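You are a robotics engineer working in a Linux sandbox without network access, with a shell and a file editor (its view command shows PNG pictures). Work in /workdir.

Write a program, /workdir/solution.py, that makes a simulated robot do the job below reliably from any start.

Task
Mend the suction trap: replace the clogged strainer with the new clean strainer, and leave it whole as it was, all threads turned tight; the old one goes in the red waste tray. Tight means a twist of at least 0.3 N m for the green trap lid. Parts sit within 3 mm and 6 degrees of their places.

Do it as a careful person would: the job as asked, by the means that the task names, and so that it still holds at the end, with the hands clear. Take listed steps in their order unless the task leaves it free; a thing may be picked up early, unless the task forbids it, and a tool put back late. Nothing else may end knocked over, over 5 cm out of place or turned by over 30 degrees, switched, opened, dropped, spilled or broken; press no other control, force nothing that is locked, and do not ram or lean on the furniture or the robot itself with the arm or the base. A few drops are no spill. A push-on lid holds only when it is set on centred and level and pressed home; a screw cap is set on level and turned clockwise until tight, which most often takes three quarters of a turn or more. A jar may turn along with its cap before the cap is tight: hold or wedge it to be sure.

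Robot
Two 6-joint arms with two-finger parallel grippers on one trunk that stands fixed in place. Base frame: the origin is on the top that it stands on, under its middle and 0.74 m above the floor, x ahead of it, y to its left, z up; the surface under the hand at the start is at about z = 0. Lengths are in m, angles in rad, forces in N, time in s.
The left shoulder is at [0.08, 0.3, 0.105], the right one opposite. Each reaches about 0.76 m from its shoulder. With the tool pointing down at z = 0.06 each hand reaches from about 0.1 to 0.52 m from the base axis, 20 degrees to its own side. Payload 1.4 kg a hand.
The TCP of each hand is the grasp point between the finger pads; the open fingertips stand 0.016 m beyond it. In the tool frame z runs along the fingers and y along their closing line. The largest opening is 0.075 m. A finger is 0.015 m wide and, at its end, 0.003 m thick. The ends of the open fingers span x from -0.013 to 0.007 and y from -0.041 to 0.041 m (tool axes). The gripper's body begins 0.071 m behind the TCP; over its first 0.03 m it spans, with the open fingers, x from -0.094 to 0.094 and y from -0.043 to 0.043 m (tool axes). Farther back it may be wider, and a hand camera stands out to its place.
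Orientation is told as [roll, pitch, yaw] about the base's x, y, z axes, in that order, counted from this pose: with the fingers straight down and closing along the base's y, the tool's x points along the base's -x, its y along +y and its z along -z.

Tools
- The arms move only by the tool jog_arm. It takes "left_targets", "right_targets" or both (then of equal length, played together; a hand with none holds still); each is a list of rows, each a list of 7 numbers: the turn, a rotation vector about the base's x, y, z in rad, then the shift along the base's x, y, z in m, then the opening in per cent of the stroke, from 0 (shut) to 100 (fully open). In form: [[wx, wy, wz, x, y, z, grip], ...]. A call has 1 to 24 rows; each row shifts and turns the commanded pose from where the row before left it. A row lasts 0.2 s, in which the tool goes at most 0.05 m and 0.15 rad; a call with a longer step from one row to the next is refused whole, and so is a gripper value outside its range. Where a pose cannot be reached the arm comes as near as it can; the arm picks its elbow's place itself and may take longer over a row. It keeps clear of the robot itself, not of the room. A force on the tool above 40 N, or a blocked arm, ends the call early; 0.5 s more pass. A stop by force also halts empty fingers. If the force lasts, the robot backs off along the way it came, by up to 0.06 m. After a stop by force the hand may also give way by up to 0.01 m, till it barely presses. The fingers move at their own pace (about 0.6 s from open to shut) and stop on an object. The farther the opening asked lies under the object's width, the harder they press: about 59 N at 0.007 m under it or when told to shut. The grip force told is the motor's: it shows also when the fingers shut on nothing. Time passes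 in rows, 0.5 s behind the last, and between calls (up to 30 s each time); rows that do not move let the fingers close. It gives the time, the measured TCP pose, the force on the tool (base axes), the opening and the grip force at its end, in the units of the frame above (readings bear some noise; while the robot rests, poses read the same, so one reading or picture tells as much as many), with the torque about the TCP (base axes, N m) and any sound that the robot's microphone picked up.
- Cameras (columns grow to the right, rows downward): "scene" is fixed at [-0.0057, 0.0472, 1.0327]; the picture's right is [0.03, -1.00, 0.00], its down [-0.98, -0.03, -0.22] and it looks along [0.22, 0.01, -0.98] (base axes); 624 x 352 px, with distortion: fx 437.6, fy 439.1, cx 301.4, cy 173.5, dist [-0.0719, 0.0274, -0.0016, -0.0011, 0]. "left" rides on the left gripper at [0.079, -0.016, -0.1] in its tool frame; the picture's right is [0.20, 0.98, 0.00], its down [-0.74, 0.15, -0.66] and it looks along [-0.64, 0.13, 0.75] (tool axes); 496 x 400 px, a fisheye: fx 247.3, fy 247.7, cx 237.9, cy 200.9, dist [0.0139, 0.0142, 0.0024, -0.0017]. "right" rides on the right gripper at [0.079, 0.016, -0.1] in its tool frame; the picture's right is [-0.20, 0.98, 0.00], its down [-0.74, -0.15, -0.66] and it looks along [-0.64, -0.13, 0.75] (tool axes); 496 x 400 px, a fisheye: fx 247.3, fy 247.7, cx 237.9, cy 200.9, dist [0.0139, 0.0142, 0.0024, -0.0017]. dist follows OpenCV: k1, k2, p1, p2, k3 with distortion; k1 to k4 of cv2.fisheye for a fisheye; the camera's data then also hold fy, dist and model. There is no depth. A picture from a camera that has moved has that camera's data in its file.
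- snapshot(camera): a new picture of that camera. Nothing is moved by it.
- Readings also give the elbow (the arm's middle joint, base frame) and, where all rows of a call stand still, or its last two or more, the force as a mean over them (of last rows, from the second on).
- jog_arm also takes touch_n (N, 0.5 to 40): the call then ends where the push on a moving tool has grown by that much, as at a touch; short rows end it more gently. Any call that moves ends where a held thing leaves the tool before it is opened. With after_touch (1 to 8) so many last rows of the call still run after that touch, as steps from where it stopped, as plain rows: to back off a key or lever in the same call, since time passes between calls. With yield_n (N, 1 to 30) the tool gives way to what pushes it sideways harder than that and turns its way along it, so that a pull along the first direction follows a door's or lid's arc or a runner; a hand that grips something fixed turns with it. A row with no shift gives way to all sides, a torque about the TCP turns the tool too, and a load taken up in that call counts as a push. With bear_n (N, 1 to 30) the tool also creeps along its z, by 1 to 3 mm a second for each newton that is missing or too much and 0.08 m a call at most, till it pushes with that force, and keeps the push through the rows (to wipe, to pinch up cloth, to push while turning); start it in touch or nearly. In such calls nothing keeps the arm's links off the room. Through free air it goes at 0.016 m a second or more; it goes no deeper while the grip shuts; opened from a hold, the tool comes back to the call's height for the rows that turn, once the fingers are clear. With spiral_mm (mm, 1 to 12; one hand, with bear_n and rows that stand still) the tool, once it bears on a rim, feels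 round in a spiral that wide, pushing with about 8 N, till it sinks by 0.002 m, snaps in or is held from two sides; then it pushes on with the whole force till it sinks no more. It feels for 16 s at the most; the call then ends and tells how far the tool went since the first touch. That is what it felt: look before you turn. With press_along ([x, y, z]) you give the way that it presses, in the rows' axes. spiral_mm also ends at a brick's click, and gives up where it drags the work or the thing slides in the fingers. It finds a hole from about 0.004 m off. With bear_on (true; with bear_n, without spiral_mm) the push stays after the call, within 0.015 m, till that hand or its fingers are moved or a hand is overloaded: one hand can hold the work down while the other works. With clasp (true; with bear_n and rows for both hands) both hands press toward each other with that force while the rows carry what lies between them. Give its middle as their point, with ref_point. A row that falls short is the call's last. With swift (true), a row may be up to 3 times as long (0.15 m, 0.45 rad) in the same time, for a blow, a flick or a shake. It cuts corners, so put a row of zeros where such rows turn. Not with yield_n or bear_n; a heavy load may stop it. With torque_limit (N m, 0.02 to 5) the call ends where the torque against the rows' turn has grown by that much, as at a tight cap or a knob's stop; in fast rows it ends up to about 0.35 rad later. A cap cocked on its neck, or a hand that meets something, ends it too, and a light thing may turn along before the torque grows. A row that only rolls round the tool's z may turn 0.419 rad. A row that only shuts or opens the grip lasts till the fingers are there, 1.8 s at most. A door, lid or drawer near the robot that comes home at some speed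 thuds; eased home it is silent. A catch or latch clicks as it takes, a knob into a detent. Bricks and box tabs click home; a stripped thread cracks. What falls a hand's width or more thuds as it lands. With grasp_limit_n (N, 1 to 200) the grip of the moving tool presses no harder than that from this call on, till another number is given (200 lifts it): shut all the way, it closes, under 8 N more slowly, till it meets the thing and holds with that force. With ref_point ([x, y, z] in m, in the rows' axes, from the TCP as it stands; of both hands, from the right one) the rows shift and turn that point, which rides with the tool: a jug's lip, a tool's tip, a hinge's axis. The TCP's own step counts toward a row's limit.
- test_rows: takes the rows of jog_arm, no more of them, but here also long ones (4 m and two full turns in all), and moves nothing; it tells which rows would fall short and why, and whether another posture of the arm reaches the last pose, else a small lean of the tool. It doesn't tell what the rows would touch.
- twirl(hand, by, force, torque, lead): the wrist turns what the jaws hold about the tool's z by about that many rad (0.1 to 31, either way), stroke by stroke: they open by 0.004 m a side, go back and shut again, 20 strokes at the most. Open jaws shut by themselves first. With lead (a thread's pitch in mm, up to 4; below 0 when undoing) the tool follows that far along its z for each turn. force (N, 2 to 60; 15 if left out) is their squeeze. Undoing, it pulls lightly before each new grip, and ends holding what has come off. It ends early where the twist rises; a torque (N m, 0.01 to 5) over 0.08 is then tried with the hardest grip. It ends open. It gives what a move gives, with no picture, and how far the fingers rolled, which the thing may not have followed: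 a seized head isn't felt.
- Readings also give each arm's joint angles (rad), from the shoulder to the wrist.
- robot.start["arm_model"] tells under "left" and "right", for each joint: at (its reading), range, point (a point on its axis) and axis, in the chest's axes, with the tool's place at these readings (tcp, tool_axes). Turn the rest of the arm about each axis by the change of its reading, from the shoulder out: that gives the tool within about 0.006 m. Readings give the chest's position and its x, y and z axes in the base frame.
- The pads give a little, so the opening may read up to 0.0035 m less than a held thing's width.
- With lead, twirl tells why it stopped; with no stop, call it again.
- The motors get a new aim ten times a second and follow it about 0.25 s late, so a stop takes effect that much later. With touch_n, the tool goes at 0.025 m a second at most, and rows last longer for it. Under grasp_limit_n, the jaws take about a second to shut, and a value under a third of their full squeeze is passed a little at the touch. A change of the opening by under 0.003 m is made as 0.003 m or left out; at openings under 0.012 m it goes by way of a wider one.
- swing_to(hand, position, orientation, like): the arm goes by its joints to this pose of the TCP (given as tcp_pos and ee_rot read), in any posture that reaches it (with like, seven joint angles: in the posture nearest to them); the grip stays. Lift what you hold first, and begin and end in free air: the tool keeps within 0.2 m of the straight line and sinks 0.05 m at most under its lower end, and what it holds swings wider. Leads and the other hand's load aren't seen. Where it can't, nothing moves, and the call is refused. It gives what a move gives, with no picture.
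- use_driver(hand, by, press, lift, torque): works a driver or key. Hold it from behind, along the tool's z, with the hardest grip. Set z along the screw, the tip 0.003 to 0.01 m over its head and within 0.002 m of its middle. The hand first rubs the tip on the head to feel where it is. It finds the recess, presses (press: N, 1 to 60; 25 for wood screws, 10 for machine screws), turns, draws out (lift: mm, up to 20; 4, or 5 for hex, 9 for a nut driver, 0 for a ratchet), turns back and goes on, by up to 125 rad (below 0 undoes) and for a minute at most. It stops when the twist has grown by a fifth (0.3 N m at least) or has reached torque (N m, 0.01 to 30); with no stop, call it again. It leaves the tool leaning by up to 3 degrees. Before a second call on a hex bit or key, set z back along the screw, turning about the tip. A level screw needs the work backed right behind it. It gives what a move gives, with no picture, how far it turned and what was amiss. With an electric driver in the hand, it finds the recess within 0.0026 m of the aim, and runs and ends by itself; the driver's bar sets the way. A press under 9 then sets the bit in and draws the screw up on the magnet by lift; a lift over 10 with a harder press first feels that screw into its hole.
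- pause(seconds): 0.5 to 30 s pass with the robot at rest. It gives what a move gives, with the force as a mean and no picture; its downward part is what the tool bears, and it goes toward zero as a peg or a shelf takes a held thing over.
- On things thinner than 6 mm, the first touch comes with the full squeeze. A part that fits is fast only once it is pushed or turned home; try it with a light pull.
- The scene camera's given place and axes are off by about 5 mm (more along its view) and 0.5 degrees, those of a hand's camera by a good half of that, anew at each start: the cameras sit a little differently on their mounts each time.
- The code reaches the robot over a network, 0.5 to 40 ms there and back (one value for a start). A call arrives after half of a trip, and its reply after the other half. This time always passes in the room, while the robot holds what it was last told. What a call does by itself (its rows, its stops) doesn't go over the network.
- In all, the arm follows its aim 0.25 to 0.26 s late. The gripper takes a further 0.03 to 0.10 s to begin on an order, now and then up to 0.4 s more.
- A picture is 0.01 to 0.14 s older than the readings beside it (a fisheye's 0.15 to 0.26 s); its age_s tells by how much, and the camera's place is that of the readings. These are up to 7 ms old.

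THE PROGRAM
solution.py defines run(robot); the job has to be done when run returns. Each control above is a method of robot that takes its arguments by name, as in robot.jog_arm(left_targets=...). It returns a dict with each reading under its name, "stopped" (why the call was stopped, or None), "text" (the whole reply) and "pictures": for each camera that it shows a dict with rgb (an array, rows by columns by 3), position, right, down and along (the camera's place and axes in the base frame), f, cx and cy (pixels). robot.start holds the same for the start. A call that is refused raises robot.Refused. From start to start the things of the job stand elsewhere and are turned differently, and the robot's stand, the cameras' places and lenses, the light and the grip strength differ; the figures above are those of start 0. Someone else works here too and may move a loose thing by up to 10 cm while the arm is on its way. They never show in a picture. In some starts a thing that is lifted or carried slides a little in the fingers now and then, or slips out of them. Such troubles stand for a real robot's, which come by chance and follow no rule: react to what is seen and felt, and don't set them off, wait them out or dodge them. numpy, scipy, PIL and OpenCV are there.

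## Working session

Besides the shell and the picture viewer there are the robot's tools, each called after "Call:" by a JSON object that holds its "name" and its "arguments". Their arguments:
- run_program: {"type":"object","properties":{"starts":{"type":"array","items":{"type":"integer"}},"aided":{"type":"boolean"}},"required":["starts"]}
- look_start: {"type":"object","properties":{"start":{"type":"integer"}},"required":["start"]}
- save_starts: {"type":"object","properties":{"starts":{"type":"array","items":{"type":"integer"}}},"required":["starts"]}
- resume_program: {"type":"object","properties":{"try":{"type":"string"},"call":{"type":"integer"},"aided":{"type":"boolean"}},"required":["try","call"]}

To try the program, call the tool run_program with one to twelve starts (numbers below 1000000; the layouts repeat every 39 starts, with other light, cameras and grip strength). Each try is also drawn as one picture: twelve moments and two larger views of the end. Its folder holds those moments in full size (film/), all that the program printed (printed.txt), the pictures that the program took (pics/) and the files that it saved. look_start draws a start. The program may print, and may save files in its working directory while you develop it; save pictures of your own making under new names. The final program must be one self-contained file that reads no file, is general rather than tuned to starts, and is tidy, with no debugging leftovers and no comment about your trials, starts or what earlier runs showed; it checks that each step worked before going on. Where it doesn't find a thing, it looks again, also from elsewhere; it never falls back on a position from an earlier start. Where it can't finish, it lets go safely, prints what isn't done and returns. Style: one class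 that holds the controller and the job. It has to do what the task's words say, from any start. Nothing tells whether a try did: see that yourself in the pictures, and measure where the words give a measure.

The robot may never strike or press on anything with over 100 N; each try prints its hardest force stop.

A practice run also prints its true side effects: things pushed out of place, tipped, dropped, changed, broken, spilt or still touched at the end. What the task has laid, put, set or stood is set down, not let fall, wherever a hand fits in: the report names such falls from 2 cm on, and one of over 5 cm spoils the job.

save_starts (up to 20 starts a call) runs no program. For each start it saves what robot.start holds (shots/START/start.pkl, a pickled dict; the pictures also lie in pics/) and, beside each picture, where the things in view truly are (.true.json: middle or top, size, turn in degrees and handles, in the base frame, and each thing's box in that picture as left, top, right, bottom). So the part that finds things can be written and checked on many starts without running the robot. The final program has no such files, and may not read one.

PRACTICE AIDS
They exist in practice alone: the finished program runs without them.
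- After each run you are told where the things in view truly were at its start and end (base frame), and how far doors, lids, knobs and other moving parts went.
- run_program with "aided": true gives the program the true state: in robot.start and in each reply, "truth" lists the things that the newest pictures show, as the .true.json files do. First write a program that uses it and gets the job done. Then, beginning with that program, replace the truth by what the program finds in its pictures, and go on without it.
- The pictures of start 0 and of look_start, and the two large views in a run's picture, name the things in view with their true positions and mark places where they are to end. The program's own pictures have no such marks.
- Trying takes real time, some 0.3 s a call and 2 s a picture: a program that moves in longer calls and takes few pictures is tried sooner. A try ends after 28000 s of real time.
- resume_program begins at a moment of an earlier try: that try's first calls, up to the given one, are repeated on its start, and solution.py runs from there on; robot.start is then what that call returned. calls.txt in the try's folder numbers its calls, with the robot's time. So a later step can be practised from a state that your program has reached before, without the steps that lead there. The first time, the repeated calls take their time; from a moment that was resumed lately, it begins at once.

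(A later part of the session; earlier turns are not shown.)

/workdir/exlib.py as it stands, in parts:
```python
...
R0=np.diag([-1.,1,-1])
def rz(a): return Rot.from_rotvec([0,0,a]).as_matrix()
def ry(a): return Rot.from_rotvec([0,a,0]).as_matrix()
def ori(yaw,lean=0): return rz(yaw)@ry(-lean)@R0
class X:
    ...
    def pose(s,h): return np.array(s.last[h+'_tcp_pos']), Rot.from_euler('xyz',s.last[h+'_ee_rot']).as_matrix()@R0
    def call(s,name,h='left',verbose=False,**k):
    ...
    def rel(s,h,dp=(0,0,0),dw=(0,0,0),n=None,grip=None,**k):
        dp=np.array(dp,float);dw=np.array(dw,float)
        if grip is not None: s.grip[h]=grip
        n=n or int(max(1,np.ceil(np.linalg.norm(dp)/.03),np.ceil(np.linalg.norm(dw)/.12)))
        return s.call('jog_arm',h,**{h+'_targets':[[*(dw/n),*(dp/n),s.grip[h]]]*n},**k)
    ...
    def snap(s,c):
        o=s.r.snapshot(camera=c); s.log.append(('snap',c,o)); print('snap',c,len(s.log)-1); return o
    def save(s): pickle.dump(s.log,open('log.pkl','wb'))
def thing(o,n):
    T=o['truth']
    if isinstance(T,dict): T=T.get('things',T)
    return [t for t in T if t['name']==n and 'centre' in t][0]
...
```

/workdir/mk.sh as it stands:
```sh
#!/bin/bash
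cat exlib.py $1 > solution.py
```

View /workdir/viz/z.png

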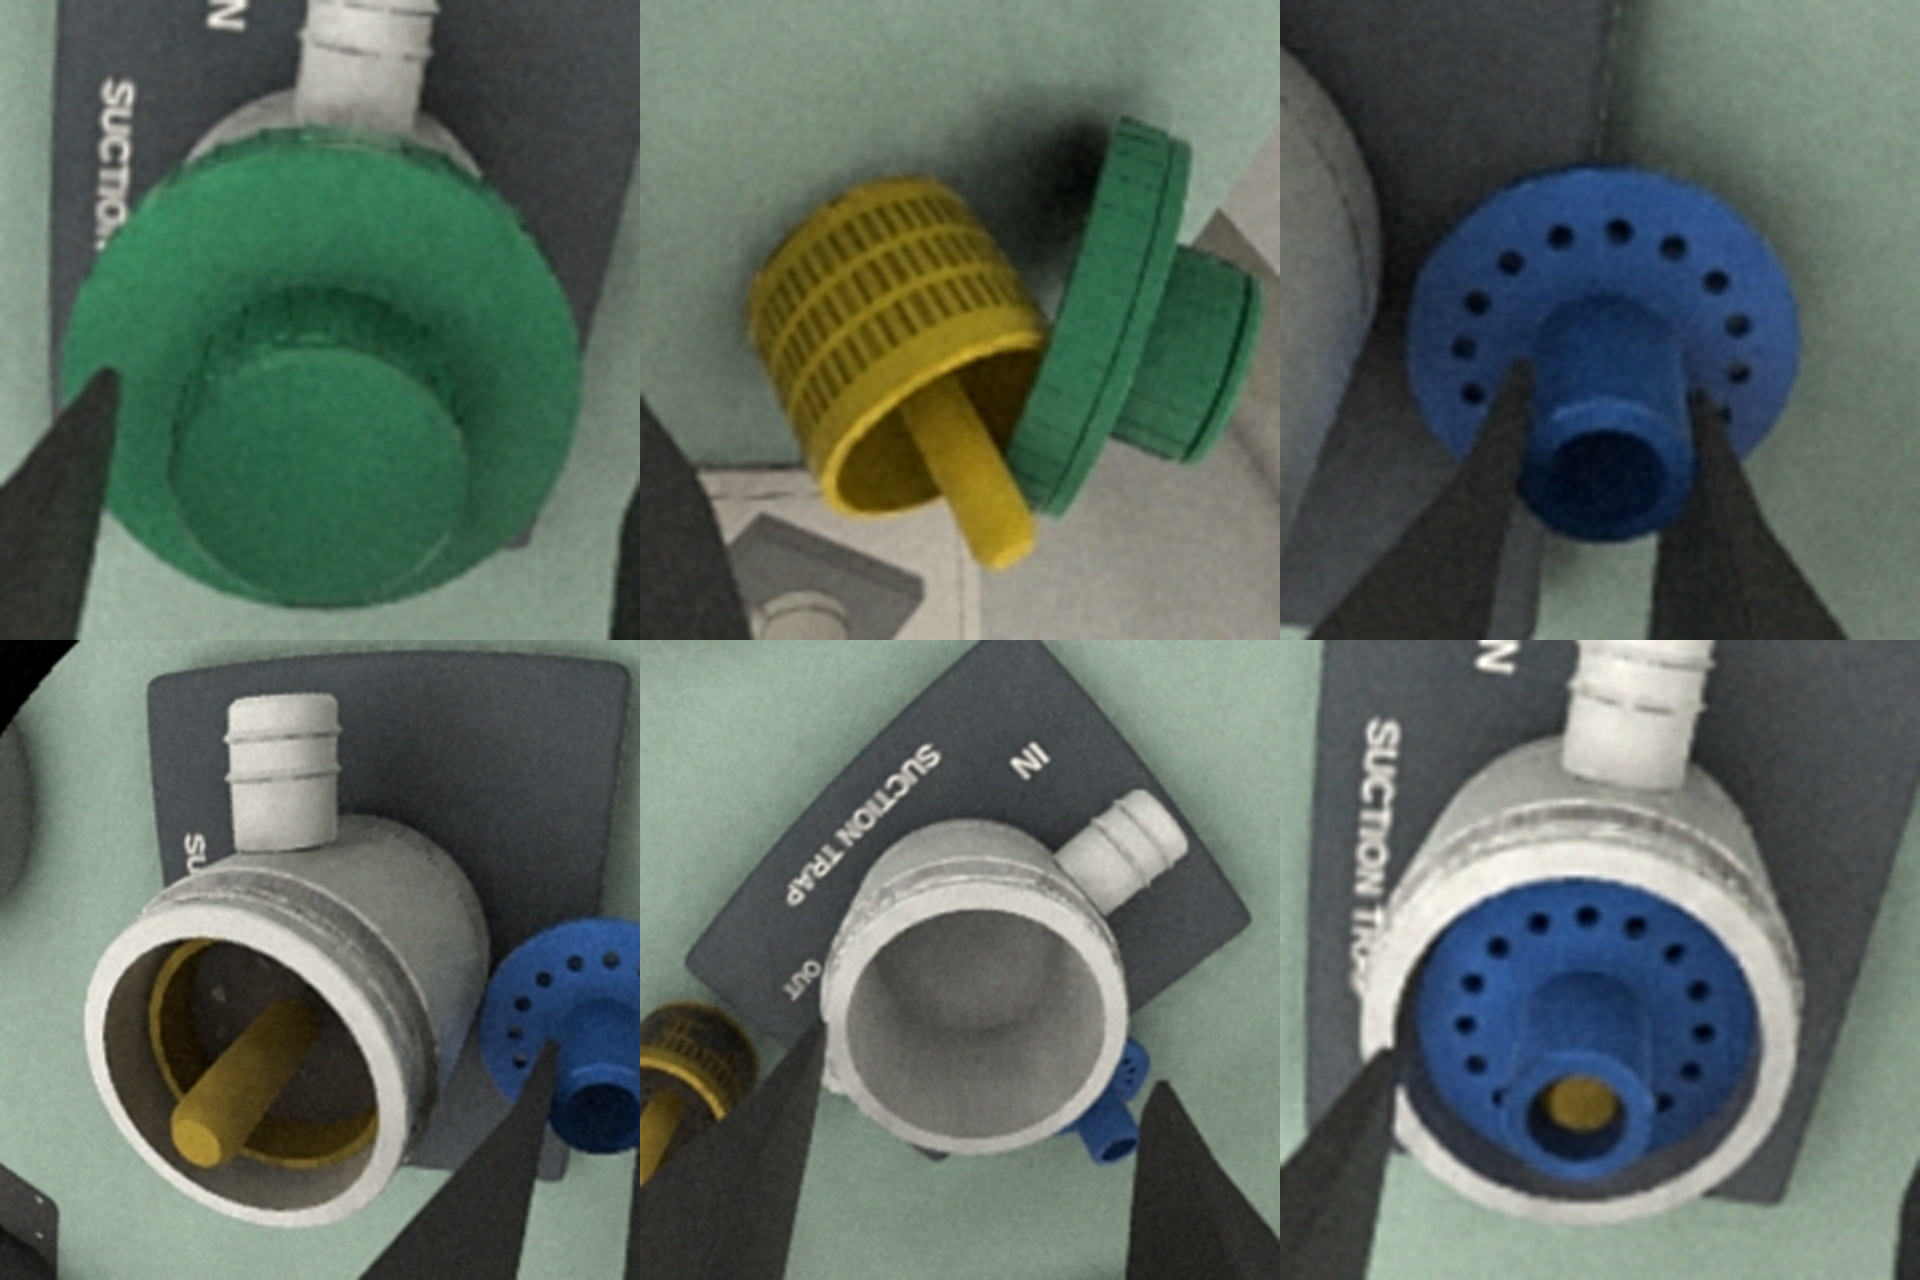

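```bash
cd /workdir; cat >> exlib.py <<'E'
def rx(a): return Rot.from_rotvec([a,0,0]).as_matrix()
class Kin:
    def __init__(s,m,chest):
        idx=[0,1,3,4,5,6]
        ax=np.array(m['axis'])[idx]; pt=np.array(m['point'])[idx]; at=np.array(m['at'])[idx]
        s.lim=np.array(m['range'])[idx]
        home=np.array([0,0,1,1,1,0])*np.pi/2
        R=np.eye(3);t=np.zeros(3);A=[];P=[]
        for a,p,d in zip(ax,pt,home-at):
            a=a/np.linalg.norm(a)
            A.append(R@a);P.append(R@p+t+chest)
            r=Rot.from_rotvec(a*d).as_matrix(); t=t+R@(p-r@p); R=R@r
        s.A=np.round(A);s.P=np.array(P); s.tcp=R@np.array(m['tcp'])+t+chest; s.Rt=R@np.array(m['tool_axes']).T
        s.home=home
        s.W=np.array([P[5][0],P[5][1],P[4][2]])
    def fk(s,q,full=False):
        R=np.eye(3);t=np.zeros(3);A=[];P=[]
        for a,p,d in zip(s.A,s.P,q-s.home):
            A.append(R@a);P.append(R@p+t)
            r=Rot.from_rotvec(a*d).as_matrix(); t=t+R@(p-r@p); R=R@r
        p=R@s.tcp+t
        if full:
            A=np.array(A);P=np.array(P)
            return p,R@R0,np.vstack([np.cross(A,p-P).T,A.T])
        return p,R@R0
    def ik(s,p,R):
        M=R@R0; w=p+M@(s.W-s.tcp)-s.P[0]
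        a=np.arctan2(w[1],w[0]); M=rz(-a)@M
        phi=np.arctan2(M[0,2],M[2,2]); b=-np.arcsin(M[1,2]); c=np.arctan2(M[1,0],M[1,1])
        v=np.array([np.hypot(w[0],w[1]),0,w[2]])+s.P[0]-s.P[1]-ry(phi)@(s.W-s.P[3])
        u=s.P[2]-s.P[1]; f=s.P[3]-s.P[2]
        l1=np.hypot(u[0],u[2]);l2=np.hypot(f[0],f[2]);d=np.hypot(v[0],v[2])
        k=(d*d-l1*l1-l2*l2)/(2*l1*l2)
        if abs(k)>1: return None
        e=np.arccos(k); up=np.arctan2(v[0],v[2])-np.arctan2(l2*np.sin(e),l1+l2*k)
        q2=up-np.arctan2(u[0],u[2]); q4=up+e-np.arctan2(f[0],f[2])-q2
        return s.home+np.array([a*s.A[0][2],q2,q4,phi-q2-q4,b*s.A[4][0],c*s.A[5][2]])
    def margin(s,q): return -1 if q is None else min((q-s.lim[:,0]).min(),(s.lim[:,1]-q).min())
def Q(o,h='left'): return np.array(o[h+'_joint angles'])[[0,1,3,4,5,6]]
E
cat > t1.py <<'E'
from exlib import *
np.set_printoptions(precision=4,suppress=True,linewidth=160)
for s in [0,1,26]:
  st=pickle.load(open(f'shots/{s}/start.pkl','rb'))
  for h in ['left','right']:
    k=Kin(st['arm_model'][h],np.array(st['chest position']))
    print(s,h,k.P.ravel(),k.tcp,Rot.from_matrix(k.Rt@R0).as_rotvec())
st=pickle.load(open(f'shots/0/start.pkl','rb'));k=Kin(st['arm_model']['left'],np.array(st['chest position']))
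for n,a,o in pickle.load(open('runs/009_start0/log.pkl','rb'))[::3]:
    if 'left_tcp_pos' in o:
        p,R=k.fk(Q(o)); Rr=Rot.from_euler('xyz',o['left_ee_rot']).as_matrix()@R0
        print(p-o['left_tcp_pos'],Rot.from_matrix(R@Rr.T).as_rotvec(),k.ik(np.array(o['left_tcp_pos']),Rr)-Q(o))
E
python3 t1.py
```

```text
0 left [0.0598 0.2999 0.0639 0.0798 0.2999 0.1048 0.0798 0.2998 0.3688 0.3248 0.2999 0.4288 0.3643 0.2999 0.3548 0.3248 0.2999 0.3195] [0.2808 0.2999 0.1885] [ 0. -0. -0.]
0 right [ 0.0598 -0.3001  0.0639  0.0798 -0.3001  0.1048  0.0798 -0.3001  0.3689  0.3248 -0.3     0.4288  0.3643 -0.3001  0.3548  0.3247 -0.3001  0.3195] [ 0.2808 -0.3001  0.1885] [-0.     -0.      0.0002]
1 left [0.0599 0.3    0.064  0.0799 0.3    0.1049 0.0798 0.3    0.369  0.3249 0.3    0.4289 0.3644 0.3    0.355  0.3249 0.3001 0.3196] [0.2809 0.3    0.1886] [ 0.0001 -0.      0.0001]
1 right [ 0.0599 -0.3     0.064   0.0799 -0.3     0.1049  0.08   -0.3     0.3689  0.3249 -0.2999  0.4289  0.3644 -0.3     0.3549  0.3249 -0.3     0.3196] [ 0.2809 -0.3     0.1887] [-0.0001  0.     -0.0001]
26 left [0.0599 0.3001 0.0643 0.0799 0.3    0.1052 0.0799 0.3001 0.3692 0.3249 0.3001 0.4292 0.3644 0.3002 0.3553 0.3249 0.3001 0.3199] [0.2809 0.3001 0.189 ] [-0.     -0.0001  0.    ]
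26 right [ 0.0599 -0.2999  0.0643  0.0799 -0.2999  0.1052  0.0799 -0.2998  0.3692  0.3249 -0.2999  0.4292  0.3644 -0.2999  0.3553  0.3249 -0.2999  0.3199] [ 0.2809 -0.2999  0.1889] [ 0.     -0.0001  0.    ]
[-0.0003  0.     -0.0001] [ 0.0004 -0.0003  0.    ] [-0.001   0.0005 -0.001   0.0003 -0.0005 -0.001 ]
[-0.0001  0.0001 -0.001 ] [-0.0001  0.0015  0.    ] [ 0.0005 -0.0009 -0.0029  0.0029  0.0012  0.0005]
[-0.0003  0.0001 -0.0001] [-0.0002 -0.0012 -0.002 ] [-0.0014  0.0018 -0.0024  0.0013 -0.001   0.0006]
[-0.0004 -0.0002 -0.0007] [ 0.0003 -0.0015  0.    ] [-0.002   0.0006 -0.0036  0.0035 -0.0015 -0.002 ]
[ 0.0001 -0.     -0.0004] [0.0004 0.0003 0.    ] [ 0.0003 -0.0005 -0.0009  0.0009  0.0001  0.0003]
[-0.     -0.0003 -0.0005] [ 0.0007 -0.0005 -0.0005] [-0.0007 -0.0013  0.0001  0.0008 -0.0008 -0.    ]
[-0.0002  0.0001 -0.0004] [ 0.0021  0.0011 -0.0006] [-0.0004 -0.0019  0.0014 -0.002  -0.0001  0.0002]
[-0.     -0.0006 -0.    ] [-0.0012 -0.0012  0.    ] [-0.0011 -0.0004  0.0006  0.0015 -0.0005 -0.0011]
```

```bash
cd /workdir; cat > e6.py <<'E'
def run(robot):
    x=X(robot); h='left'; st=robot.start
    k=Kin(st['arm_model'][h],np.array(st['chest position']))
    c=np.array(thing(st,'suction trap')['centre']); c[2]=0
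    p,R=x.pose(h)
    b=k.P[0]*[1,1,0]; u=(p-b)*[1,1,0]; u/=np.linalg.norm(u)
    yaw=np.arctan2(u[1],u[0])
    x.go(h,b+u*.29+[0,0,.19],ori(yaw,.17))
    cp,cR=b+u*.28+[0,0,.20],ori(yaw,.2)
    x.call('swing_to',hand=h,position=list(cp),orientation=list(Rot.from_matrix(cR@R0).as_euler('xyz')))
    rec=[]
    def go(p,R,grip=None):
        nonlocal cp,cR
        dw=Rot.from_matrix(R@cR.T).as_rotvec()
        for t in np.linspace(0,1,8):
            if k.margin(k.ik(cp+(p-cp)*t,Rot.from_rotvec(dw*t).as_matrix()@cR))<.02: return False
        o=x.rel(h,p-cp,dw,grip=grip); cp,cR=p,R
        rec.append(('move',k.ik(p,R),Q(o),o[h+'_wrist_force'],o[h+'_moment']))
        return True
    def pause(t):
        o=x.call('pause',seconds=t); rec.append(('pause',k.ik(cp,cR),Q(o),o[h+'_wrist_force'],o[h+'_moment']))
    pause(.5)
    rng=np.random.default_rng(1); n=0; tries=0
    yaw0=np.arctan2(*(c-b)[[1,0]]); u=(c-b)/np.linalg.norm(c-b)
    while n<22 and tries<3000:
        tries+=1
        far=n>=14
        p=c+[*rng.uniform(-1,1,2)*(.13 if far else .03),rng.uniform(.16,.22)]-(u*.08 if far else 0)
        if np.linalg.norm(p[:2]-b[:2])<.2 or p[0]>.41 or p[0]<.15: continue
        R=ori(yaw0+rng.uniform(-1.3,1.3),rng.uniform(0,.45))
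        if not go(p,R,grip=[100,70,40,15][n%4]): continue
        n+=1
        pause(.5); pause(1.5)
        x.snap(h)
    for d in [(0,0,.002)]*5+[(0,0,-.002)]*8+[tuple(u*.002)]*8+[tuple(-u*.002)]*8+[(u[1]*.002,-u[0]*.002,0)]*8+[(-u[1]*.002,u[0]*.002,0)]*8:
        go(cp+d,cR)
    x.log.append(('rec',st,rec))
    x.save()
E
./mk.sh e6.py; time echo
```

```text
real	0m0.000s
user	0m0.000s
sys	0m0.000s
```

Call:
{"name": "run_program", "arguments": {"starts": [0,26,13,33,34], "aided": true}}

```text
start 0: the program ran to its end; ended at 153 s after 136 calls; force stops 0; side effects: none; picture: runs/010_start0/film.png
truly, at the start (base frame, m): suction trap middle [0.194, 0.05, 0.049], turned -58.0 degrees; clean strainer middle [0.321, 0.261, 0.04], turned 38.0 degrees; green trap lid middle [0.194, 0.05, 0.107], turned -58.0 degrees; red waste tray top [0.352, -0.165, 0.004], turned -103.0 degrees; yellow probe middle [0.391, -0.382, 0.019], turned -90.0 degrees; green plugger middle [0.359, -0.382, 0.019], turned -90.0 degrees; blue mirror middle [0.327, -0.387, 0.019], turned -90.0 degrees; instrument rest middle [0.31, -0.368, 0.01], turned -90.0 degrees; black spatula middle [0.295, -0.386, 0.019], turned -90.0 degrees; leaflet middle [0.519, 0.173, 0.133], turned -88.0 degrees; red waste tray middle [0.352, -0.165, 0.014], turned -103.0 degrees; purple burnisher middle [0.263, -0.382, 0.019], turned -90.0 degrees; red scaler middle [0.231, -0.382, 0.019], turned -90.0 degrees; leaflet middle [0.624, -0.28, 0.133], turned -90.0 degrees; large cassette lid middle [0.437, -0.61, 0.125], turned to 112.0 degrees (shut 0.0, open 112.0); large steel cassette middle [0.31, -0.61, 0.018], turned -90.0 degrees
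truly, at the end (base frame, m): suction trap middle [0.194, 0.05, 0.049], turned -58.0 degrees; clean strainer middle [0.321, 0.261, 0.04], turned 38.0 degrees; green trap lid middle [0.194, 0.05, 0.107], turned -58.0 degrees; red waste tray top [0.352, -0.165, 0.004], turned -103.0 degrees; yellow probe middle [0.391, -0.382, 0.019], turned -90.0 degrees; green plugger middle [0.359, -0.382, 0.019], turned -90.0 degrees; blue mirror middle [0.327, -0.387, 0.019], turned -90.0 degrees; instrument rest middle [0.31, -0.368, 0.01], turned -90.0 degrees; black spatula middle [0.295, -0.386, 0.019], turned -90.0 degrees; red waste tray middle [0.352, -0.165, 0.014], turned -103.0 degrees; purple burnisher middle [0.263, -0.382, 0.019], turned -90.0 degrees; red scaler middle [0.231, -0.382, 0.019], turned -90.0 degrees; leaflet middle [0.624, -0.28, 0.133], turned -90.0 degrees; large cassette lid middle [0.437, -0.61, 0.125], turned to 112.0 degrees (shut 0.0, open 112.0); leaflet middle [0.519, 0.173, 0.133], turned -88.0 degrees; large steel cassette middle [0.31, -0.61, 0.018], turned -90.0 degrees
truly, parts that move: large cassette lid turns from 0 (shut) to 112 (open) degrees: 112 at the start, 112 to 112 on the way, 112 at the end
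w 0.0531 0.1 stop None []
jog_arm t 141.0 p [0.207, 0.121, 0.1734] r [-0.007, -0.423, -1.346] F [1.5, -3.1, 3.6] M [-0.03, 0.04, 0.02] w 0.0531 0.1 stop None []
jog_arm t 141.7 p [0.2067, 0.1225, 0.1738] r [-0.003, -0.424, -1.347] F [1.5, -3.8, 3.6] M [-0.06, 0.02, 0.03] w 0.0531 0.1 stop None []
jog_arm t 142.4 p [0.2062, 0.1222, 0.1747] r [-0.002, -0.427, -1.351] F [2.5, -1.8, 2.7] M [-0.03, 0.03, -0.03] w 0.0531 0.1 stop None []
jog_arm t 143.1 p [0.2048, 0.1226, 0.1737] r [-0.002, -0.426, -1.353] F [3.3, -2.2, 2.0] M [-0.05, 0.01, -0.08] w 0.0531 0.1 stop None []
jog_arm t 143.8 p [0.2025, 0.1214, 0.1745] r [-0.002, -0.427, -1.358] F [3.2, -1.4, 2.8] M [-0.05, -0.02, -0.07] w 0.0531 0.0 stop None []
jog_arm t 144.6 p [0.2011, 0.1206, 0.1742] r [-0.003, -0.425, -1.358] F [3.6, -1.1, 1.9] M [-0.05, 0.02, -0.04] w 0.0531 0.1 stop None []
jog_arm t 145.3 p [0.1984, 0.1201, 0.1735] r [-0.005, -0.424, -1.358] F [3.4, -1.5, 2.9] M [0.0, 0.03, -0.05] w 0.0531 0.0 stop None []
jog_arm t 146.0 p [0.1964, 0.119, 0.1743] r [-0.003, -0.425, -1.358] F [2.6, -1.3, 3.0] M [-0.06, 0.03, -0.06] w 0.0531 0.0 stop None []
jog_arm t 146.7 p [0.1946, 0.1187, 0.1735] r [-0.005, -0.422, -1.356] F [3.6, -1.9, 2.5] M [-0.01, 0.01, -0.07] w 0.0531 0.0 stop None []
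jog_arm t 147.4 p [0.1927, 0.1176, 0.1737] r [-0.007, -0.422, -1.356] F [2.8, -1.1, 2.6] M [-0.02, 0.01, -0.08] w 0.0531 0.2 stop None []
jog_arm t 148.2 p [0.1929, 0.1179, 0.1737] r [-0.007, -0.423, -1.354] F [3.2, -1.9, 2.4] M [0.02, 0.02, -0.01] w 0.0531 0.0 stop None []
jog_arm t 148.9 p [0.1933, 0.1187, 0.1735] r [-0.007, -0.422, -1.351] F [0.9, -1.8, 2.0] M [-0.02, 0.06, -0.02] w 0.0531 0.0 stop None []
jog_arm t 149.6 p [0.1948, 0.1194, 0.1736] r [-0.007, -0.422, -1.347] F [0.8, -2.3, 2.1] M [-0.02, 0.04, 0.07] w 0.0531 0.0 stop None []
jog_arm t 150.3 p [0.1976, 0.1214, 0.1735] r [-0.002, -0.422, -1.344] F [-0.8, -2.2, 0.9] M [-0.02, -0.02, 0.06] w 0.0531 0.0 stop None []
jog_arm t 151.0 p [0.1998, 0.1229, 0.1734] r [0.002, -0.422, -1.346] F [-0.4, -1.5, 1.2] M [0.0, -0.03, 0.04] w 0.0531 0.1 stop None []
jog_arm t 151.7 p [0.2012, 0.1239, 0.1733] r [0.005, -0.423, -1.347] F [-1.1, -0.7, 0.6] M [-0.02, -0.03, 0.11] w 0.0531 0.0 stop None []
jog_arm t 152.5 p [0.2036, 0.1258, 0.1734] r [0.009, -0.422, -1.346] F [-1.8, -0.2, -0.9] M [0.02, -0.03, 0.05] w 0.0531 0.1 stop None []
jog_arm t 153.2 p [0.2051, 0.1267, 0.1733] r [0.01, -0.423, -1.347] F [-1.4, -0.3, -0.3] M [0.03, -0.04, 0.06] w 0.0531 0.0 stop None []

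start 26: the program ran to its end; ended at 151 s after 136 calls; force stops 0; side effects: none; picture: runs/010_start26/film.png
truly, at the start (base frame, m): suction trap middle [0.39, 0.052, 0.049], turned -121.0 degrees; clean strainer middle [0.135, 0.019, 0.04], turned -131.0 degrees; green trap lid middle [0.39, 0.052, 0.107], turned -121.0 degrees; red waste tray top [0.265, -0.179, 0.004], turned -97.0 degrees; yellow probe middle [0.391, -0.382, 0.019], turned -90.0 degrees; green plugger middle [0.359, -0.382, 0.019], turned -90.0 degrees; blue mirror middle [0.327, -0.387, 0.019], turned -90.0 degrees; instrument rest middle [0.31, -0.368, 0.01], turned -90.0 degrees; black spatula middle [0.295, -0.386, 0.019], turned -90.0 degrees; purple burnisher middle [0.263, -0.382, 0.019], turned -90.0 degrees; red waste tray middle [0.265, -0.179, 0.014], turned -97.0 degrees; red scaler middle [0.231, -0.382, 0.019], turned -90.0 degrees; leaflet middle [0.624, -0.28, 0.133], turned -90.0 degrees; leaflet middle [0.649, 0.168, 0.133], turned -92.0 degrees; large cassette lid middle [0.437, -0.61, 0.125], turned to 112.0 degrees (shut 0.0, open 112.0); large steel cassette middle [0.31, -0.61, 0.018], turned -90.0 degrees
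truly, at the end (base frame, m): suction trap middle [0.39, 0.052, 0.049], turned -121.0 degrees; clean strainer middle [0.135, 0.019, 0.04], turned -131.0 degrees; green trap lid middle [0.39, 0.052, 0.107], turned -121.0 degrees; red waste tray top [0.265, -0.179, 0.004], turned -97.0 degrees; yellow probe middle [0.391, -0.382, 0.019], turned -90.0 degrees; green plugger middle [0.359, -0.382, 0.019], turned -90.0 degrees; blue mirror middle [0.327, -0.387, 0.019], turned -90.0 degrees; instrument rest middle [0.31, -0.368, 0.01], turned -90.0 degrees; black spatula middle [0.295, -0.386, 0.019], turned -90.0 degrees; purple burnisher middle [0.263, -0.382, 0.019], turned -90.0 degrees; red waste tray middle [0.265, -0.179, 0.014], turned -97.0 degrees; red scaler middle [0.231, -0.382, 0.019], turned -90.0 degrees; leaflet middle [0.624, -0.28, 0.133], turned -90.0 degrees; leaflet middle [0.649, 0.168, 0.133], turned -92.0 degrees; large cassette lid middle [0.437, -0.61, 0.125], turned to 112.0 degrees (shut 0.0, open 112.0); large steel cassette middle [0.31, -0.61, 0.018], turned -90.0 degrees
truly, parts that move: large cassette lid turns from 0 (shut) to 112 (open) degrees: 112 at the start, 112 to 112 on the way, 112 at the end
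062, 0.1751] r [0.014, -0.369, 0.424] F [4.8, -4.1, 3.2] M [0.0, 0.05, -0.03] w 0.053 0.2 stop None []
jog_arm t 138.7 p [0.3841, 0.1068, 0.1761] r [0.012, -0.37, 0.424] F [5.4, -5.1, 3.7] M [-0.03, 0.08, -0.02] w 0.053 0.0 stop None []
jog_arm t 139.4 p [0.3819, 0.1083, 0.1763] r [0.014, -0.37, 0.424] F [4.8, -5.2, 4.2] M [0.0, 0.09, -0.02] w 0.053 0.1 stop None []
jog_arm t 140.1 p [0.3814, 0.1082, 0.1762] r [0.013, -0.37, 0.424] F [5.3, -3.7, 4.3] M [0.01, 0.03, -0.03] w 0.053 0.1 stop None []
jog_arm t 140.9 p [0.3811, 0.1073, 0.1762] r [0.013, -0.37, 0.424] F [4.4, -3.8, 3.2] M [-0.05, 0.04, -0.03] w 0.053 0.1 stop None []
jog_arm t 141.6 p [0.3807, 0.1062, 0.1763] r [0.011, -0.37, 0.426] F [5.4, -3.3, 3.7] M [-0.04, 0.05, -0.04] w 0.053 0.1 stop None []
jog_arm t 142.3 p [0.3808, 0.1059, 0.1763] r [0.01, -0.372, 0.431] F [5.1, -3.3, 2.9] M [-0.03, 0.08, -0.06] w 0.053 0.0 stop None []
jog_arm t 143.1 p [0.3796, 0.104, 0.1758] r [0.01, -0.372, 0.429] F [5.1, -4.3, 3.3] M [0.02, 0.06, -0.06] w 0.053 0.2 stop None []
jog_arm t 143.8 p [0.3785, 0.1016, 0.1759] r [0.008, -0.372, 0.431] F [6.0, -3.0, 2.4] M [-0.01, 0.02, -0.05] w 0.053 0.1 stop None []
jog_arm t 144.6 p [0.3779, 0.1004, 0.1758] r [0.007, -0.374, 0.433] F [5.4, -3.4, 3.4] M [-0.05, 0.02, -0.06] w 0.053 0.0 stop None []
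jog_arm t 145.3 p [0.3768, 0.0985, 0.1757] r [0.005, -0.374, 0.433] F [4.6, -2.3, 3.3] M [-0.08, -0.01, -0.09] w 0.053 0.1 stop None []
jog_arm t 146.1 p [0.3769, 0.0987, 0.1757] r [0.005, -0.374, 0.435] F [5.5, -4.2, 2.1] M [0.0, 0.05, -0.02] w 0.053 0.0 stop None []
jog_arm t 146.8 p [0.3771, 0.1, 0.1752] r [0.007, -0.374, 0.436] F [5.2, -4.9, 3.4] M [-0.01, 0.04, 0.01] w 0.053 0.0 stop None []
jog_arm t 147.5 p [0.3776, 0.101, 0.1752] r [0.009, -0.374, 0.436] F [4.9, -4.9, 3.8] M [0.0, 0.06, 0.06] w 0.053 0.1 stop None []
jog_arm t 148.3 p [0.3777, 0.1016, 0.1753] r [0.009, -0.373, 0.434] F [5.1, -4.4, 4.0] M [-0.01, 0.05, 0.03] w 0.053 0.0 stop None []
jog_arm t 149.0 p [0.3787, 0.1039, 0.1752] r [0.01, -0.373, 0.434] F [3.6, -3.4, 2.3] M [-0.03, 0.05, 0.03] w 0.053 0.1 stop None []
jog_arm t 149.9 p [0.38, 0.1062, 0.1753] r [0.014, -0.374, 0.433] F [3.6, -5.0, 3.0] M [0.01, 0.03, 0.02] w 0.053 0.0 stop None []
jog_arm t 150.6 p [0.3806, 0.1076, 0.1753] r [0.016, -0.374, 0.433] F [3.6, -4.0, 1.9] M [-0.02, 0.03, 0.0] w 0.053 0.0 stop None []
jog_arm t 151.3 p [0.382, 0.1091, 0.1752] r [0.015, -0.375, 0.433] F [3.3, -4.3, 3.0] M [0.03, 0.03, 0.02] w 0.053 0.1 stop None []

start 13: the program ran to its end; ended at 155 s after 136 calls; force stops 0; side effects: none; picture: runs/010_start13/film.png
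truly, at the start (base frame, m): suction trap middle [0.272, 0.38, 0.049], turned -80.0 degrees; clean strainer middle [0.288, 0.581, 0.04], turned -10.0 degrees; green trap lid middle [0.272, 0.38, 0.107], turned -80.0 degrees; red waste tray top [0.286, 0.161, 0.004], turned -80.0 degrees; large steel cassette middle [0.31, -0.26, 0.018], turned -90.0 degrees; large cassette lid middle [0.437, -0.26, 0.125], turned to 112.0 degrees (shut 0.0, open 112.0); blue mirror middle [0.327, -0.037, 0.019], turned -90.0 degrees; black spatula middle [0.295, -0.036, 0.019], turned -90.0 degrees; purple burnisher middle [0.263, -0.032, 0.019], turned -90.0 degrees; green plugger middle [0.359, -0.032, 0.019], turned -90.0 degrees; red scaler middle [0.231, -0.032, 0.019], turned -90.0 degrees; instrument rest middle [0.31, -0.018, 0.01], turned -90.0 degrees; yellow probe middle [0.391, -0.032, 0.019], turned -90.0 degrees; leaflet middle [0.607, 0.521, 0.133], turned -89.0 degrees
truly, at the end (base frame, m): suction trap middle [0.272, 0.38, 0.049], turned -80.0 degrees; clean strainer middle [0.288, 0.581, 0.04], turned -10.0 degrees; green trap lid middle [0.272, 0.38, 0.107], turned -80.0 degrees; red waste tray top [0.286, 0.161, 0.004], turned -80.0 degrees; large steel cassette middle [0.31, -0.26, 0.018], turned -90.0 degrees; large cassette lid middle [0.437, -0.26, 0.125], turned to 112.0 degrees (shut 0.0, open 112.0); blue mirror middle [0.327, -0.037, 0.019], turned -90.0 degrees; black spatula middle [0.295, -0.036, 0.019], turned -90.0 degrees; purple burnisher middle [0.263, -0.032, 0.019], turned -90.0 degrees; green plugger middle [0.359, -0.032, 0.019], turned -90.0 degrees; red scaler middle [0.231, -0.032, 0.019], turned -90.0 degrees; instrument rest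 middle [0.31, -0.018, 0.01], turned -90.0 degrees; yellow probe middle [0.391, -0.032, 0.019], turned -90.0 degrees; leaflet middle [0.607, 0.521, 0.133], turned -89.0 degrees; red waste tray middle [0.286, 0.161, 0.014], turned -80.0 degrees
truly, parts that move: large cassette lid turns from 0 (shut) to 112 (open) degrees: 112 at the start, 112 to 112 on the way, 112 at the end
arm t 142.0 p [0.3306, 0.4195, 0.1747] r [0.0, -0.155, 0.716] F [4.5, 2.3, 2.7] M [-0.05, 0.07, -0.05] w 0.053 0.1 stop None []
jog_arm t 142.7 p [0.3286, 0.4187, 0.1755] r [-0.002, -0.157, 0.716] F [5.1, 1.5, 3.5] M [-0.09, 0.05, -0.04] w 0.053 0.0 stop None []
jog_arm t 143.4 p [0.3261, 0.4176, 0.1749] r [0.0, -0.153, 0.715] F [4.9, 2.2, 3.3] M [-0.1, 0.05, -0.03] w 0.053 0.0 stop None []
jog_arm t 144.1 p [0.326, 0.4172, 0.1744] r [0.0, -0.153, 0.715] F [4.5, 2.3, 2.6] M [-0.13, 0.06, -0.06] w 0.053 0.0 stop None []
jog_arm t 144.8 p [0.3265, 0.416, 0.1742] r [0.0, -0.153, 0.717] F [4.0, 2.9, 3.2] M [-0.05, 0.04, -0.04] w 0.053 0.0 stop None []
jog_arm t 145.6 p [0.3267, 0.4157, 0.1742] r [0.0, -0.153, 0.722] F [4.0, 2.9, 3.1] M [-0.06, 0.04, -0.06] w 0.053 0.1 stop None []
jog_arm t 146.3 p [0.3275, 0.4141, 0.1747] r [0.0, -0.154, 0.724] F [3.3, 3.4, 2.5] M [-0.11, 0.03, -0.04] w 0.053 0.0 stop None []
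jog_arm t 147.0 p [0.3281, 0.4123, 0.1749] r [0.0, -0.155, 0.724] F [4.2, 2.9, 2.8] M [-0.05, 0.03, -0.04] w 0.053 0.1 stop None []
jog_arm t 147.7 p [0.3295, 0.41, 0.1749] r [0.0, -0.157, 0.723] F [4.0, 2.5, 3.3] M [-0.07, 0.01, -0.05] w 0.053 0.1 stop None []
jog_arm t 148.4 p [0.3296, 0.4083, 0.1755] r [-0.002, -0.158, 0.723] F [3.3, 3.2, 3.5] M [-0.06, 0.01, -0.07] w 0.053 0.1 stop None []
jog_arm t 149.2 p [0.3305, 0.4063, 0.1752] r [0.0, -0.157, 0.723] F [2.8, 2.9, 3.0] M [-0.03, 0.04, -0.08] w 0.053 0.1 stop None []
jog_arm t 149.9 p [0.3303, 0.4065, 0.1752] r [0.0, -0.157, 0.726] F [3.3, 2.1, 1.8] M [-0.06, 0.01, 0.0] w 0.053 0.2 stop None []
jog_arm t 150.6 p [0.3297, 0.4072, 0.1751] r [0.0, -0.157, 0.728] F [4.3, 1.0, 3.3] M [-0.08, 0.01, 0.0] w 0.053 0.0 stop None []
jog_arm t 151.3 p [0.3293, 0.4077, 0.1749] r [0.0, -0.155, 0.73] F [3.5, 0.8, 3.3] M [-0.07, 0.03, 0.04] w 0.053 0.0 stop None []
jog_arm t 152.0 p [0.3283, 0.4091, 0.1744] r [0.002, -0.155, 0.73] F [4.8, 0.0, 3.1] M [-0.06, 0.05, 0.05] w 0.053 0.0 stop None []
jog_arm t 152.8 p [0.3278, 0.4104, 0.1745] r [0.002, -0.154, 0.73] F [4.1, 0.0, 3.0] M [-0.06, 0.07, 0.04] w 0.053 0.0 stop None []
jog_arm t 153.5 p [0.3265, 0.4128, 0.1743] r [0.004, -0.154, 0.73] F [3.5, 0.4, 1.3] M [-0.08, 0.04, 0.02] w 0.053 0.1 stop None []
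jog_arm t 154.2 p [0.3259, 0.4142, 0.1743] r [0.004, -0.154, 0.73] F [2.1, 0.8, 1.5] M [-0.06, 0.02, 0.06] w 0.053 0.0 stop None []
jog_arm t 154.9 p [0.3245, 0.4168, 0.1744] r [0.006, -0.153, 0.731] F [2.5, 0.1, 1.1] M [-0.05, 0.01, 0.02] w 0.053 0.1 stop None []

start 33: the program ran to its end; ended at 155 s after 134 calls; force stops 0; side effects: none; picture: runs/010_start33/film.png
truly, at the start (base frame, m): suction trap middle [0.178, 0.084, 0.049], turned -110.0 degrees; clean strainer middle [0.321, 0.053, 0.04], turned 179.0 degrees; green trap lid middle [0.178, 0.084, 0.107], turned -110.0 degrees; red waste tray top [0.239, -0.118, 0.004], turned -99.0 degrees; yellow probe middle [0.391, -0.382, 0.019], turned -90.0 degrees; green plugger middle [0.359, -0.382, 0.019], turned -90.0 degrees; blue mirror middle [0.327, -0.387, 0.019], turned -90.0 degrees; instrument rest middle [0.31, -0.368, 0.01], turned -90.0 degrees; black spatula middle [0.295, -0.386, 0.019], turned -90.0 degrees; purple burnisher middle [0.263, -0.382, 0.019], turned -90.0 degrees; red scaler middle [0.231, -0.382, 0.019], turned -90.0 degrees; leaflet middle [0.571, 0.164, 0.133], turned -94.0 degrees; leaflet middle [0.624, -0.28, 0.133], turned -90.0 degrees; red waste tray middle [0.239, -0.118, 0.014], turned -99.0 degrees; large cassette lid middle [0.437, -0.61, 0.125], turned to 112.0 degrees (shut 0.0, open 112.0); large steel cassette middle [0.31, -0.61, 0.018], turned -90.0 degrees
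truly, at the end (base frame, m): suction trap middle [0.178, 0.084, 0.049], turned -110.0 degrees; clean strainer middle [0.321, 0.053, 0.04], turned 179.0 degrees; green trap lid middle [0.178, 0.084, 0.107], turned -110.0 degrees; red waste tray top [0.239, -0.118, 0.004], turned -99.0 degrees; yellow probe middle [0.391, -0.382, 0.019], turned -90.0 degrees; green plugger middle [0.359, -0.382, 0.019], turned -90.0 degrees; blue mirror middle [0.327, -0.387, 0.019], turned -90.0 degrees; instrument rest middle [0.31, -0.368, 0.01], turned -90.0 degrees; black spatula middle [0.295, -0.386, 0.019], turned -90.0 degrees; purple burnisher middle [0.263, -0.382, 0.019], turned -90.0 degrees; red scaler middle [0.231, -0.382, 0.019], turned -90.0 degrees; leaflet middle [0.624, -0.28, 0.133], turned -90.0 degrees; red waste tray middle [0.239, -0.118, 0.014], turned -99.0 degrees; large cassette lid middle [0.437, -0.61, 0.125], turned to 112.0 degrees (shut 0.0, open 112.0); large steel cassette middle [0.31, -0.61, 0.018], turned -90.0 degrees; leaflet middle [0.571, 0.164, 0.133], turned -94.0 degrees
truly, parts that move: large cassette lid turns from 0 (shut) to 112 (open) degrees: 112 at the start, 112 to 112 on the way, 112 at the end
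-4.0, 3.0] M [0.01, 0.07, 0.0] w 0.0529 0.0 stop None []
jog_arm t 142.0 p [0.1653, 0.0861, 0.164] r [-0.016, -0.04, -1.623] F [2.3, -3.7, 3.2] M [0.01, 0.07, -0.09] w 0.0529 0.1 stop None []
jog_arm t 142.8 p [0.1653, 0.0867, 0.1649] r [-0.014, -0.044, -1.623] F [2.4, -3.6, 3.0] M [0.0, 0.08, -0.05] w 0.0529 0.1 stop None []
jog_arm t 143.5 p [0.1639, 0.0872, 0.1641] r [-0.016, -0.04, -1.623] F [3.8, -3.7, 2.8] M [0.06, 0.12, -0.05] w 0.0529 0.1 stop None []
jog_arm t 144.3 p [0.1614, 0.0864, 0.1643] r [-0.016, -0.04, -1.623] F [2.7, -3.5, 2.8] M [0.02, 0.08, -0.06] w 0.0529 0.0 stop None []
jog_arm t 145.0 p [0.1596, 0.0858, 0.1645] r [-0.016, -0.04, -1.625] F [2.4, -3.1, 2.6] M [0.0, 0.07, -0.05] w 0.0529 0.0 stop None []
jog_arm t 145.7 p [0.1577, 0.0852, 0.1646] r [-0.016, -0.04, -1.625] F [2.6, -1.9, 1.2] M [0.01, 0.07, -0.05] w 0.0529 0.1 stop None []
jog_arm t 146.5 p [0.1554, 0.0843, 0.1648] r [-0.016, -0.04, -1.623] F [1.5, -1.9, 2.0] M [0.03, 0.07, -0.05] w 0.0529 0.0 stop None []
jog_arm t 147.2 p [0.1537, 0.0838, 0.1646] r [-0.016, -0.04, -1.623] F [1.7, -1.5, 1.4] M [0.01, 0.08, -0.09] w 0.0529 0.1 stop None []
jog_arm t 148.0 p [0.1517, 0.0831, 0.1646] r [-0.016, -0.04, -1.625] F [1.0, -1.1, 0.9] M [0.02, 0.07, -0.06] w 0.0529 0.0 stop None []
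jog_arm t 148.7 p [0.1501, 0.0828, 0.1645] r [-0.014, -0.04, -1.623] F [0.8, -2.3, 1.0] M [0.02, 0.05, -0.07] w 0.0529 0.0 stop None []
jog_arm t 149.4 p [0.1504, 0.0828, 0.1645] r [-0.016, -0.04, -1.622] F [1.3, -1.6, 0.8] M [-0.01, 0.06, -0.01] w 0.0529 0.0 stop None []
jog_arm t 150.2 p [0.1514, 0.083, 0.1646] r [-0.016, -0.04, -1.618] F [1.0, -2.6, 1.6] M [0.01, 0.09, 0.02] w 0.0529 0.1 stop None []
jog_arm t 150.9 p [0.1526, 0.0834, 0.1646] r [-0.014, -0.04, -1.615] F [-0.1, -3.5, 2.4] M [0.01, 0.06, 0.08] w 0.0529 0.1 stop None []
jog_arm t 151.7 p [0.1547, 0.0841, 0.1648] r [-0.014, -0.04, -1.615] F [0.1, -4.5, 2.3] M [0.03, 0.09, 0.08] w 0.0529 0.1 stop None []
jog_arm t 152.4 p [0.1565, 0.0848, 0.1645] r [-0.014, -0.04, -1.615] F [0.7, -4.1, 2.6] M [0.02, 0.05, 0.06] w 0.0529 0.0 stop None []
jog_arm t 153.1 p [0.1586, 0.0856, 0.1648] r [-0.014, -0.038, -1.613] F [0.8, -3.1, 2.1] M [0.0, 0.08, 0.04] w 0.0529 0.1 stop None []
jog_arm t 153.9 p [0.1608, 0.0862, 0.1644] r [-0.014, -0.038, -1.615] F [-0.2, -3.7, 2.0] M [0.02, 0.06, 0.07] w 0.0529 0.1 stop None []
jog_arm t 154.6 p [0.1623, 0.0877, 0.1643] r [-0.014, -0.038, -1.615] F [0.6, -4.7, 3.0] M [0.02, 0.07, 0.06] w 0.0529 0.0 stop None []

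start 34: the program ran to its end; ended at 154 s after 136 calls; force stops 0; side effects: none; picture: runs/010_start34/film.png
truly, at the start (base frame, m): suction trap middle [0.306, 0.102, 0.049], turned -150.0 degrees; clean strainer middle [0.387, 0.274, 0.04], turned -5.0 degrees; green trap lid middle [0.306, 0.102, 0.107], turned -150.0 degrees; red waste tray top [0.27, -0.183, 0.004], turned -128.0 degrees; yellow probe middle [0.391, -0.382, 0.019], turned -90.0 degrees; green plugger middle [0.359, -0.382, 0.019], turned -90.0 degrees; blue mirror middle [0.327, -0.387, 0.019], turned -90.0 degrees; instrument rest middle [0.31, -0.368, 0.01], turned -90.0 degrees; black spatula middle [0.295, -0.386, 0.019], turned -90.0 degrees; purple burnisher middle [0.263, -0.382, 0.019], turned -90.0 degrees; red waste tray middle [0.27, -0.183, 0.014], turned -128.0 degrees; leaflet middle [0.566, 0.167, 0.133], turned -86.0 degrees; red scaler middle [0.231, -0.382, 0.019], turned -90.0 degrees; leaflet middle [0.624, -0.28, 0.133], turned -90.0 degrees; large cassette lid middle [0.437, -0.61, 0.125], turned to 112.0 degrees (shut 0.0, open 112.0); large steel cassette middle [0.31, -0.61, 0.018], turned -90.0 degrees
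truly, at the end (base frame, m): suction trap middle [0.306, 0.102, 0.049], turned -150.0 degrees; clean strainer middle [0.387, 0.274, 0.04], turned -5.0 degrees; green trap lid middle [0.306, 0.102, 0.107], turned -150.0 degrees; red waste tray top [0.27, -0.183, 0.004], turned -128.0 degrees; yellow probe middle [0.391, -0.382, 0.019], turned -90.0 degrees; green plugger middle [0.359, -0.382, 0.019], turned -90.0 degrees; blue mirror middle [0.327, -0.387, 0.019], turned -90.0 degrees; instrument rest middle [0.31, -0.368, 0.01], turned -90.0 degrees; black spatula middle [0.295, -0.386, 0.019], turned -90.0 degrees; purple burnisher middle [0.263, -0.382, 0.019], turned -90.0 degrees; red waste tray middle [0.27, -0.183, 0.014], turned -128.0 degrees; red scaler middle [0.231, -0.382, 0.019], turned -90.0 degrees; leaflet middle [0.624, -0.28, 0.133], turned -90.0 degrees; leaflet middle [0.566, 0.167, 0.133], turned -86.0 degrees; large cassette lid middle [0.437, -0.61, 0.125], turned to 112.0 degrees (shut 0.0, open 112.0); large steel cassette middle [0.31, -0.61, 0.018], turned -90.0 degrees
truly, parts that move: large cassette lid turns from 0 (shut) to 112 (open) degrees: 112 at the start, 112 to 112 on the way, 112 at the end
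, 3.5] M [-0.05, 0.05, -0.04] w 0.053 0.1 stop None []
jog_arm t 141.7 p [0.2962, 0.1512, 0.1586] r [-0.012, -0.079, -0.712] F [3.9, -1.9, 2.8] M [-0.04, 0.06, 0.0] w 0.053 0.0 stop None []
jog_arm t 142.4 p [0.2944, 0.1523, 0.1594] r [-0.012, -0.082, -0.712] F [4.2, -3.1, 3.3] M [-0.02, 0.05, -0.03] w 0.053 0.1 stop None []
jog_arm t 143.2 p [0.2925, 0.1526, 0.159] r [-0.012, -0.078, -0.712] F [5.1, -2.4, 3.2] M [-0.02, 0.05, -0.04] w 0.053 0.0 stop None []
jog_arm t 143.9 p [0.2911, 0.151, 0.1592] r [-0.013, -0.079, -0.714] F [4.5, -2.0, 3.1] M [0.0, 0.05, -0.05] w 0.053 0.1 stop None []
jog_arm t 144.6 p [0.2898, 0.1488, 0.1593] r [-0.012, -0.079, -0.715] F [5.8, -2.0, 2.0] M [-0.02, 0.05, -0.06] w 0.053 0.1 stop None []
jog_arm t 145.4 p [0.2888, 0.1474, 0.1593] r [-0.012, -0.079, -0.714] F [4.8, -2.4, 2.5] M [-0.03, 0.07, -0.07] w 0.053 0.1 stop None []
jog_arm t 146.1 p [0.2882, 0.1469, 0.1598] r [-0.012, -0.08, -0.712] F [5.0, -1.6, 2.6] M [-0.02, 0.04, -0.02] w 0.053 0.0 stop None []
jog_arm t 146.8 p [0.2867, 0.1455, 0.1592] r [-0.012, -0.079, -0.712] F [5.7, -2.3, 3.7] M [-0.03, 0.06, -0.06] w 0.053 0.1 stop None []
jog_arm t 147.6 p [0.2848, 0.1435, 0.1589] r [-0.012, -0.077, -0.714] F [4.5, -2.1, 2.0] M [0.01, 0.07, -0.07] w 0.053 0.0 stop None []
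jog_arm t 148.3 p [0.2836, 0.1419, 0.1586] r [-0.012, -0.077, -0.714] F [4.5, -2.0, 2.6] M [-0.03, 0.05, -0.01] w 0.053 0.0 stop None []
jog_arm t 149.0 p [0.2836, 0.1418, 0.1587] r [-0.012, -0.079, -0.714] F [3.2, -1.8, 2.2] M [-0.03, 0.03, -0.04] w 0.053 0.1 stop None []
jog_arm t 149.8 p [0.2842, 0.1426, 0.1589] r [-0.012, -0.079, -0.71] F [3.7, -2.1, 1.9] M [-0.03, 0.08, -0.03] w 0.053 0.0 stop None []
jog_arm t 150.5 p [0.2845, 0.143, 0.1589] r [-0.012, -0.079, -0.709] F [4.4, -4.0, 2.2] M [-0.02, 0.07, -0.01] w 0.053 0.0 stop None []
jog_arm t 151.2 p [0.2856, 0.1446, 0.1591] r [-0.011, -0.079, -0.709] F [2.9, -2.6, 1.6] M [-0.05, 0.03, 0.01] w 0.053 0.0 stop None []
jog_arm t 152.0 p [0.2871, 0.1464, 0.1588] r [-0.01, -0.078, -0.707] F [3.9, -3.0, 2.9] M [0.02, 0.08, 0.01] w 0.053 0.1 stop None []
jog_arm t 152.7 p [0.2887, 0.1483, 0.1586] r [-0.01, -0.078, -0.707] F [2.2, -3.1, 2.6] M [-0.03, 0.04, 0.05] w 0.053 0.1 stop None []
jog_arm t 153.5 p [0.2893, 0.1494, 0.1587] r [-0.01, -0.078, -0.707] F [1.4, -2.7, 0.8] M [0.01, 0.04, 0.03] w 0.053 0.1 stop None []
jog_arm t 154.2 p [0.2902, 0.1509, 0.1588] r [-0.009, -0.078, -0.707] F [2.5, -2.3, 0.2] M [0.01, 0.06, 0.04] w 0.053 0.1 stop None []
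```

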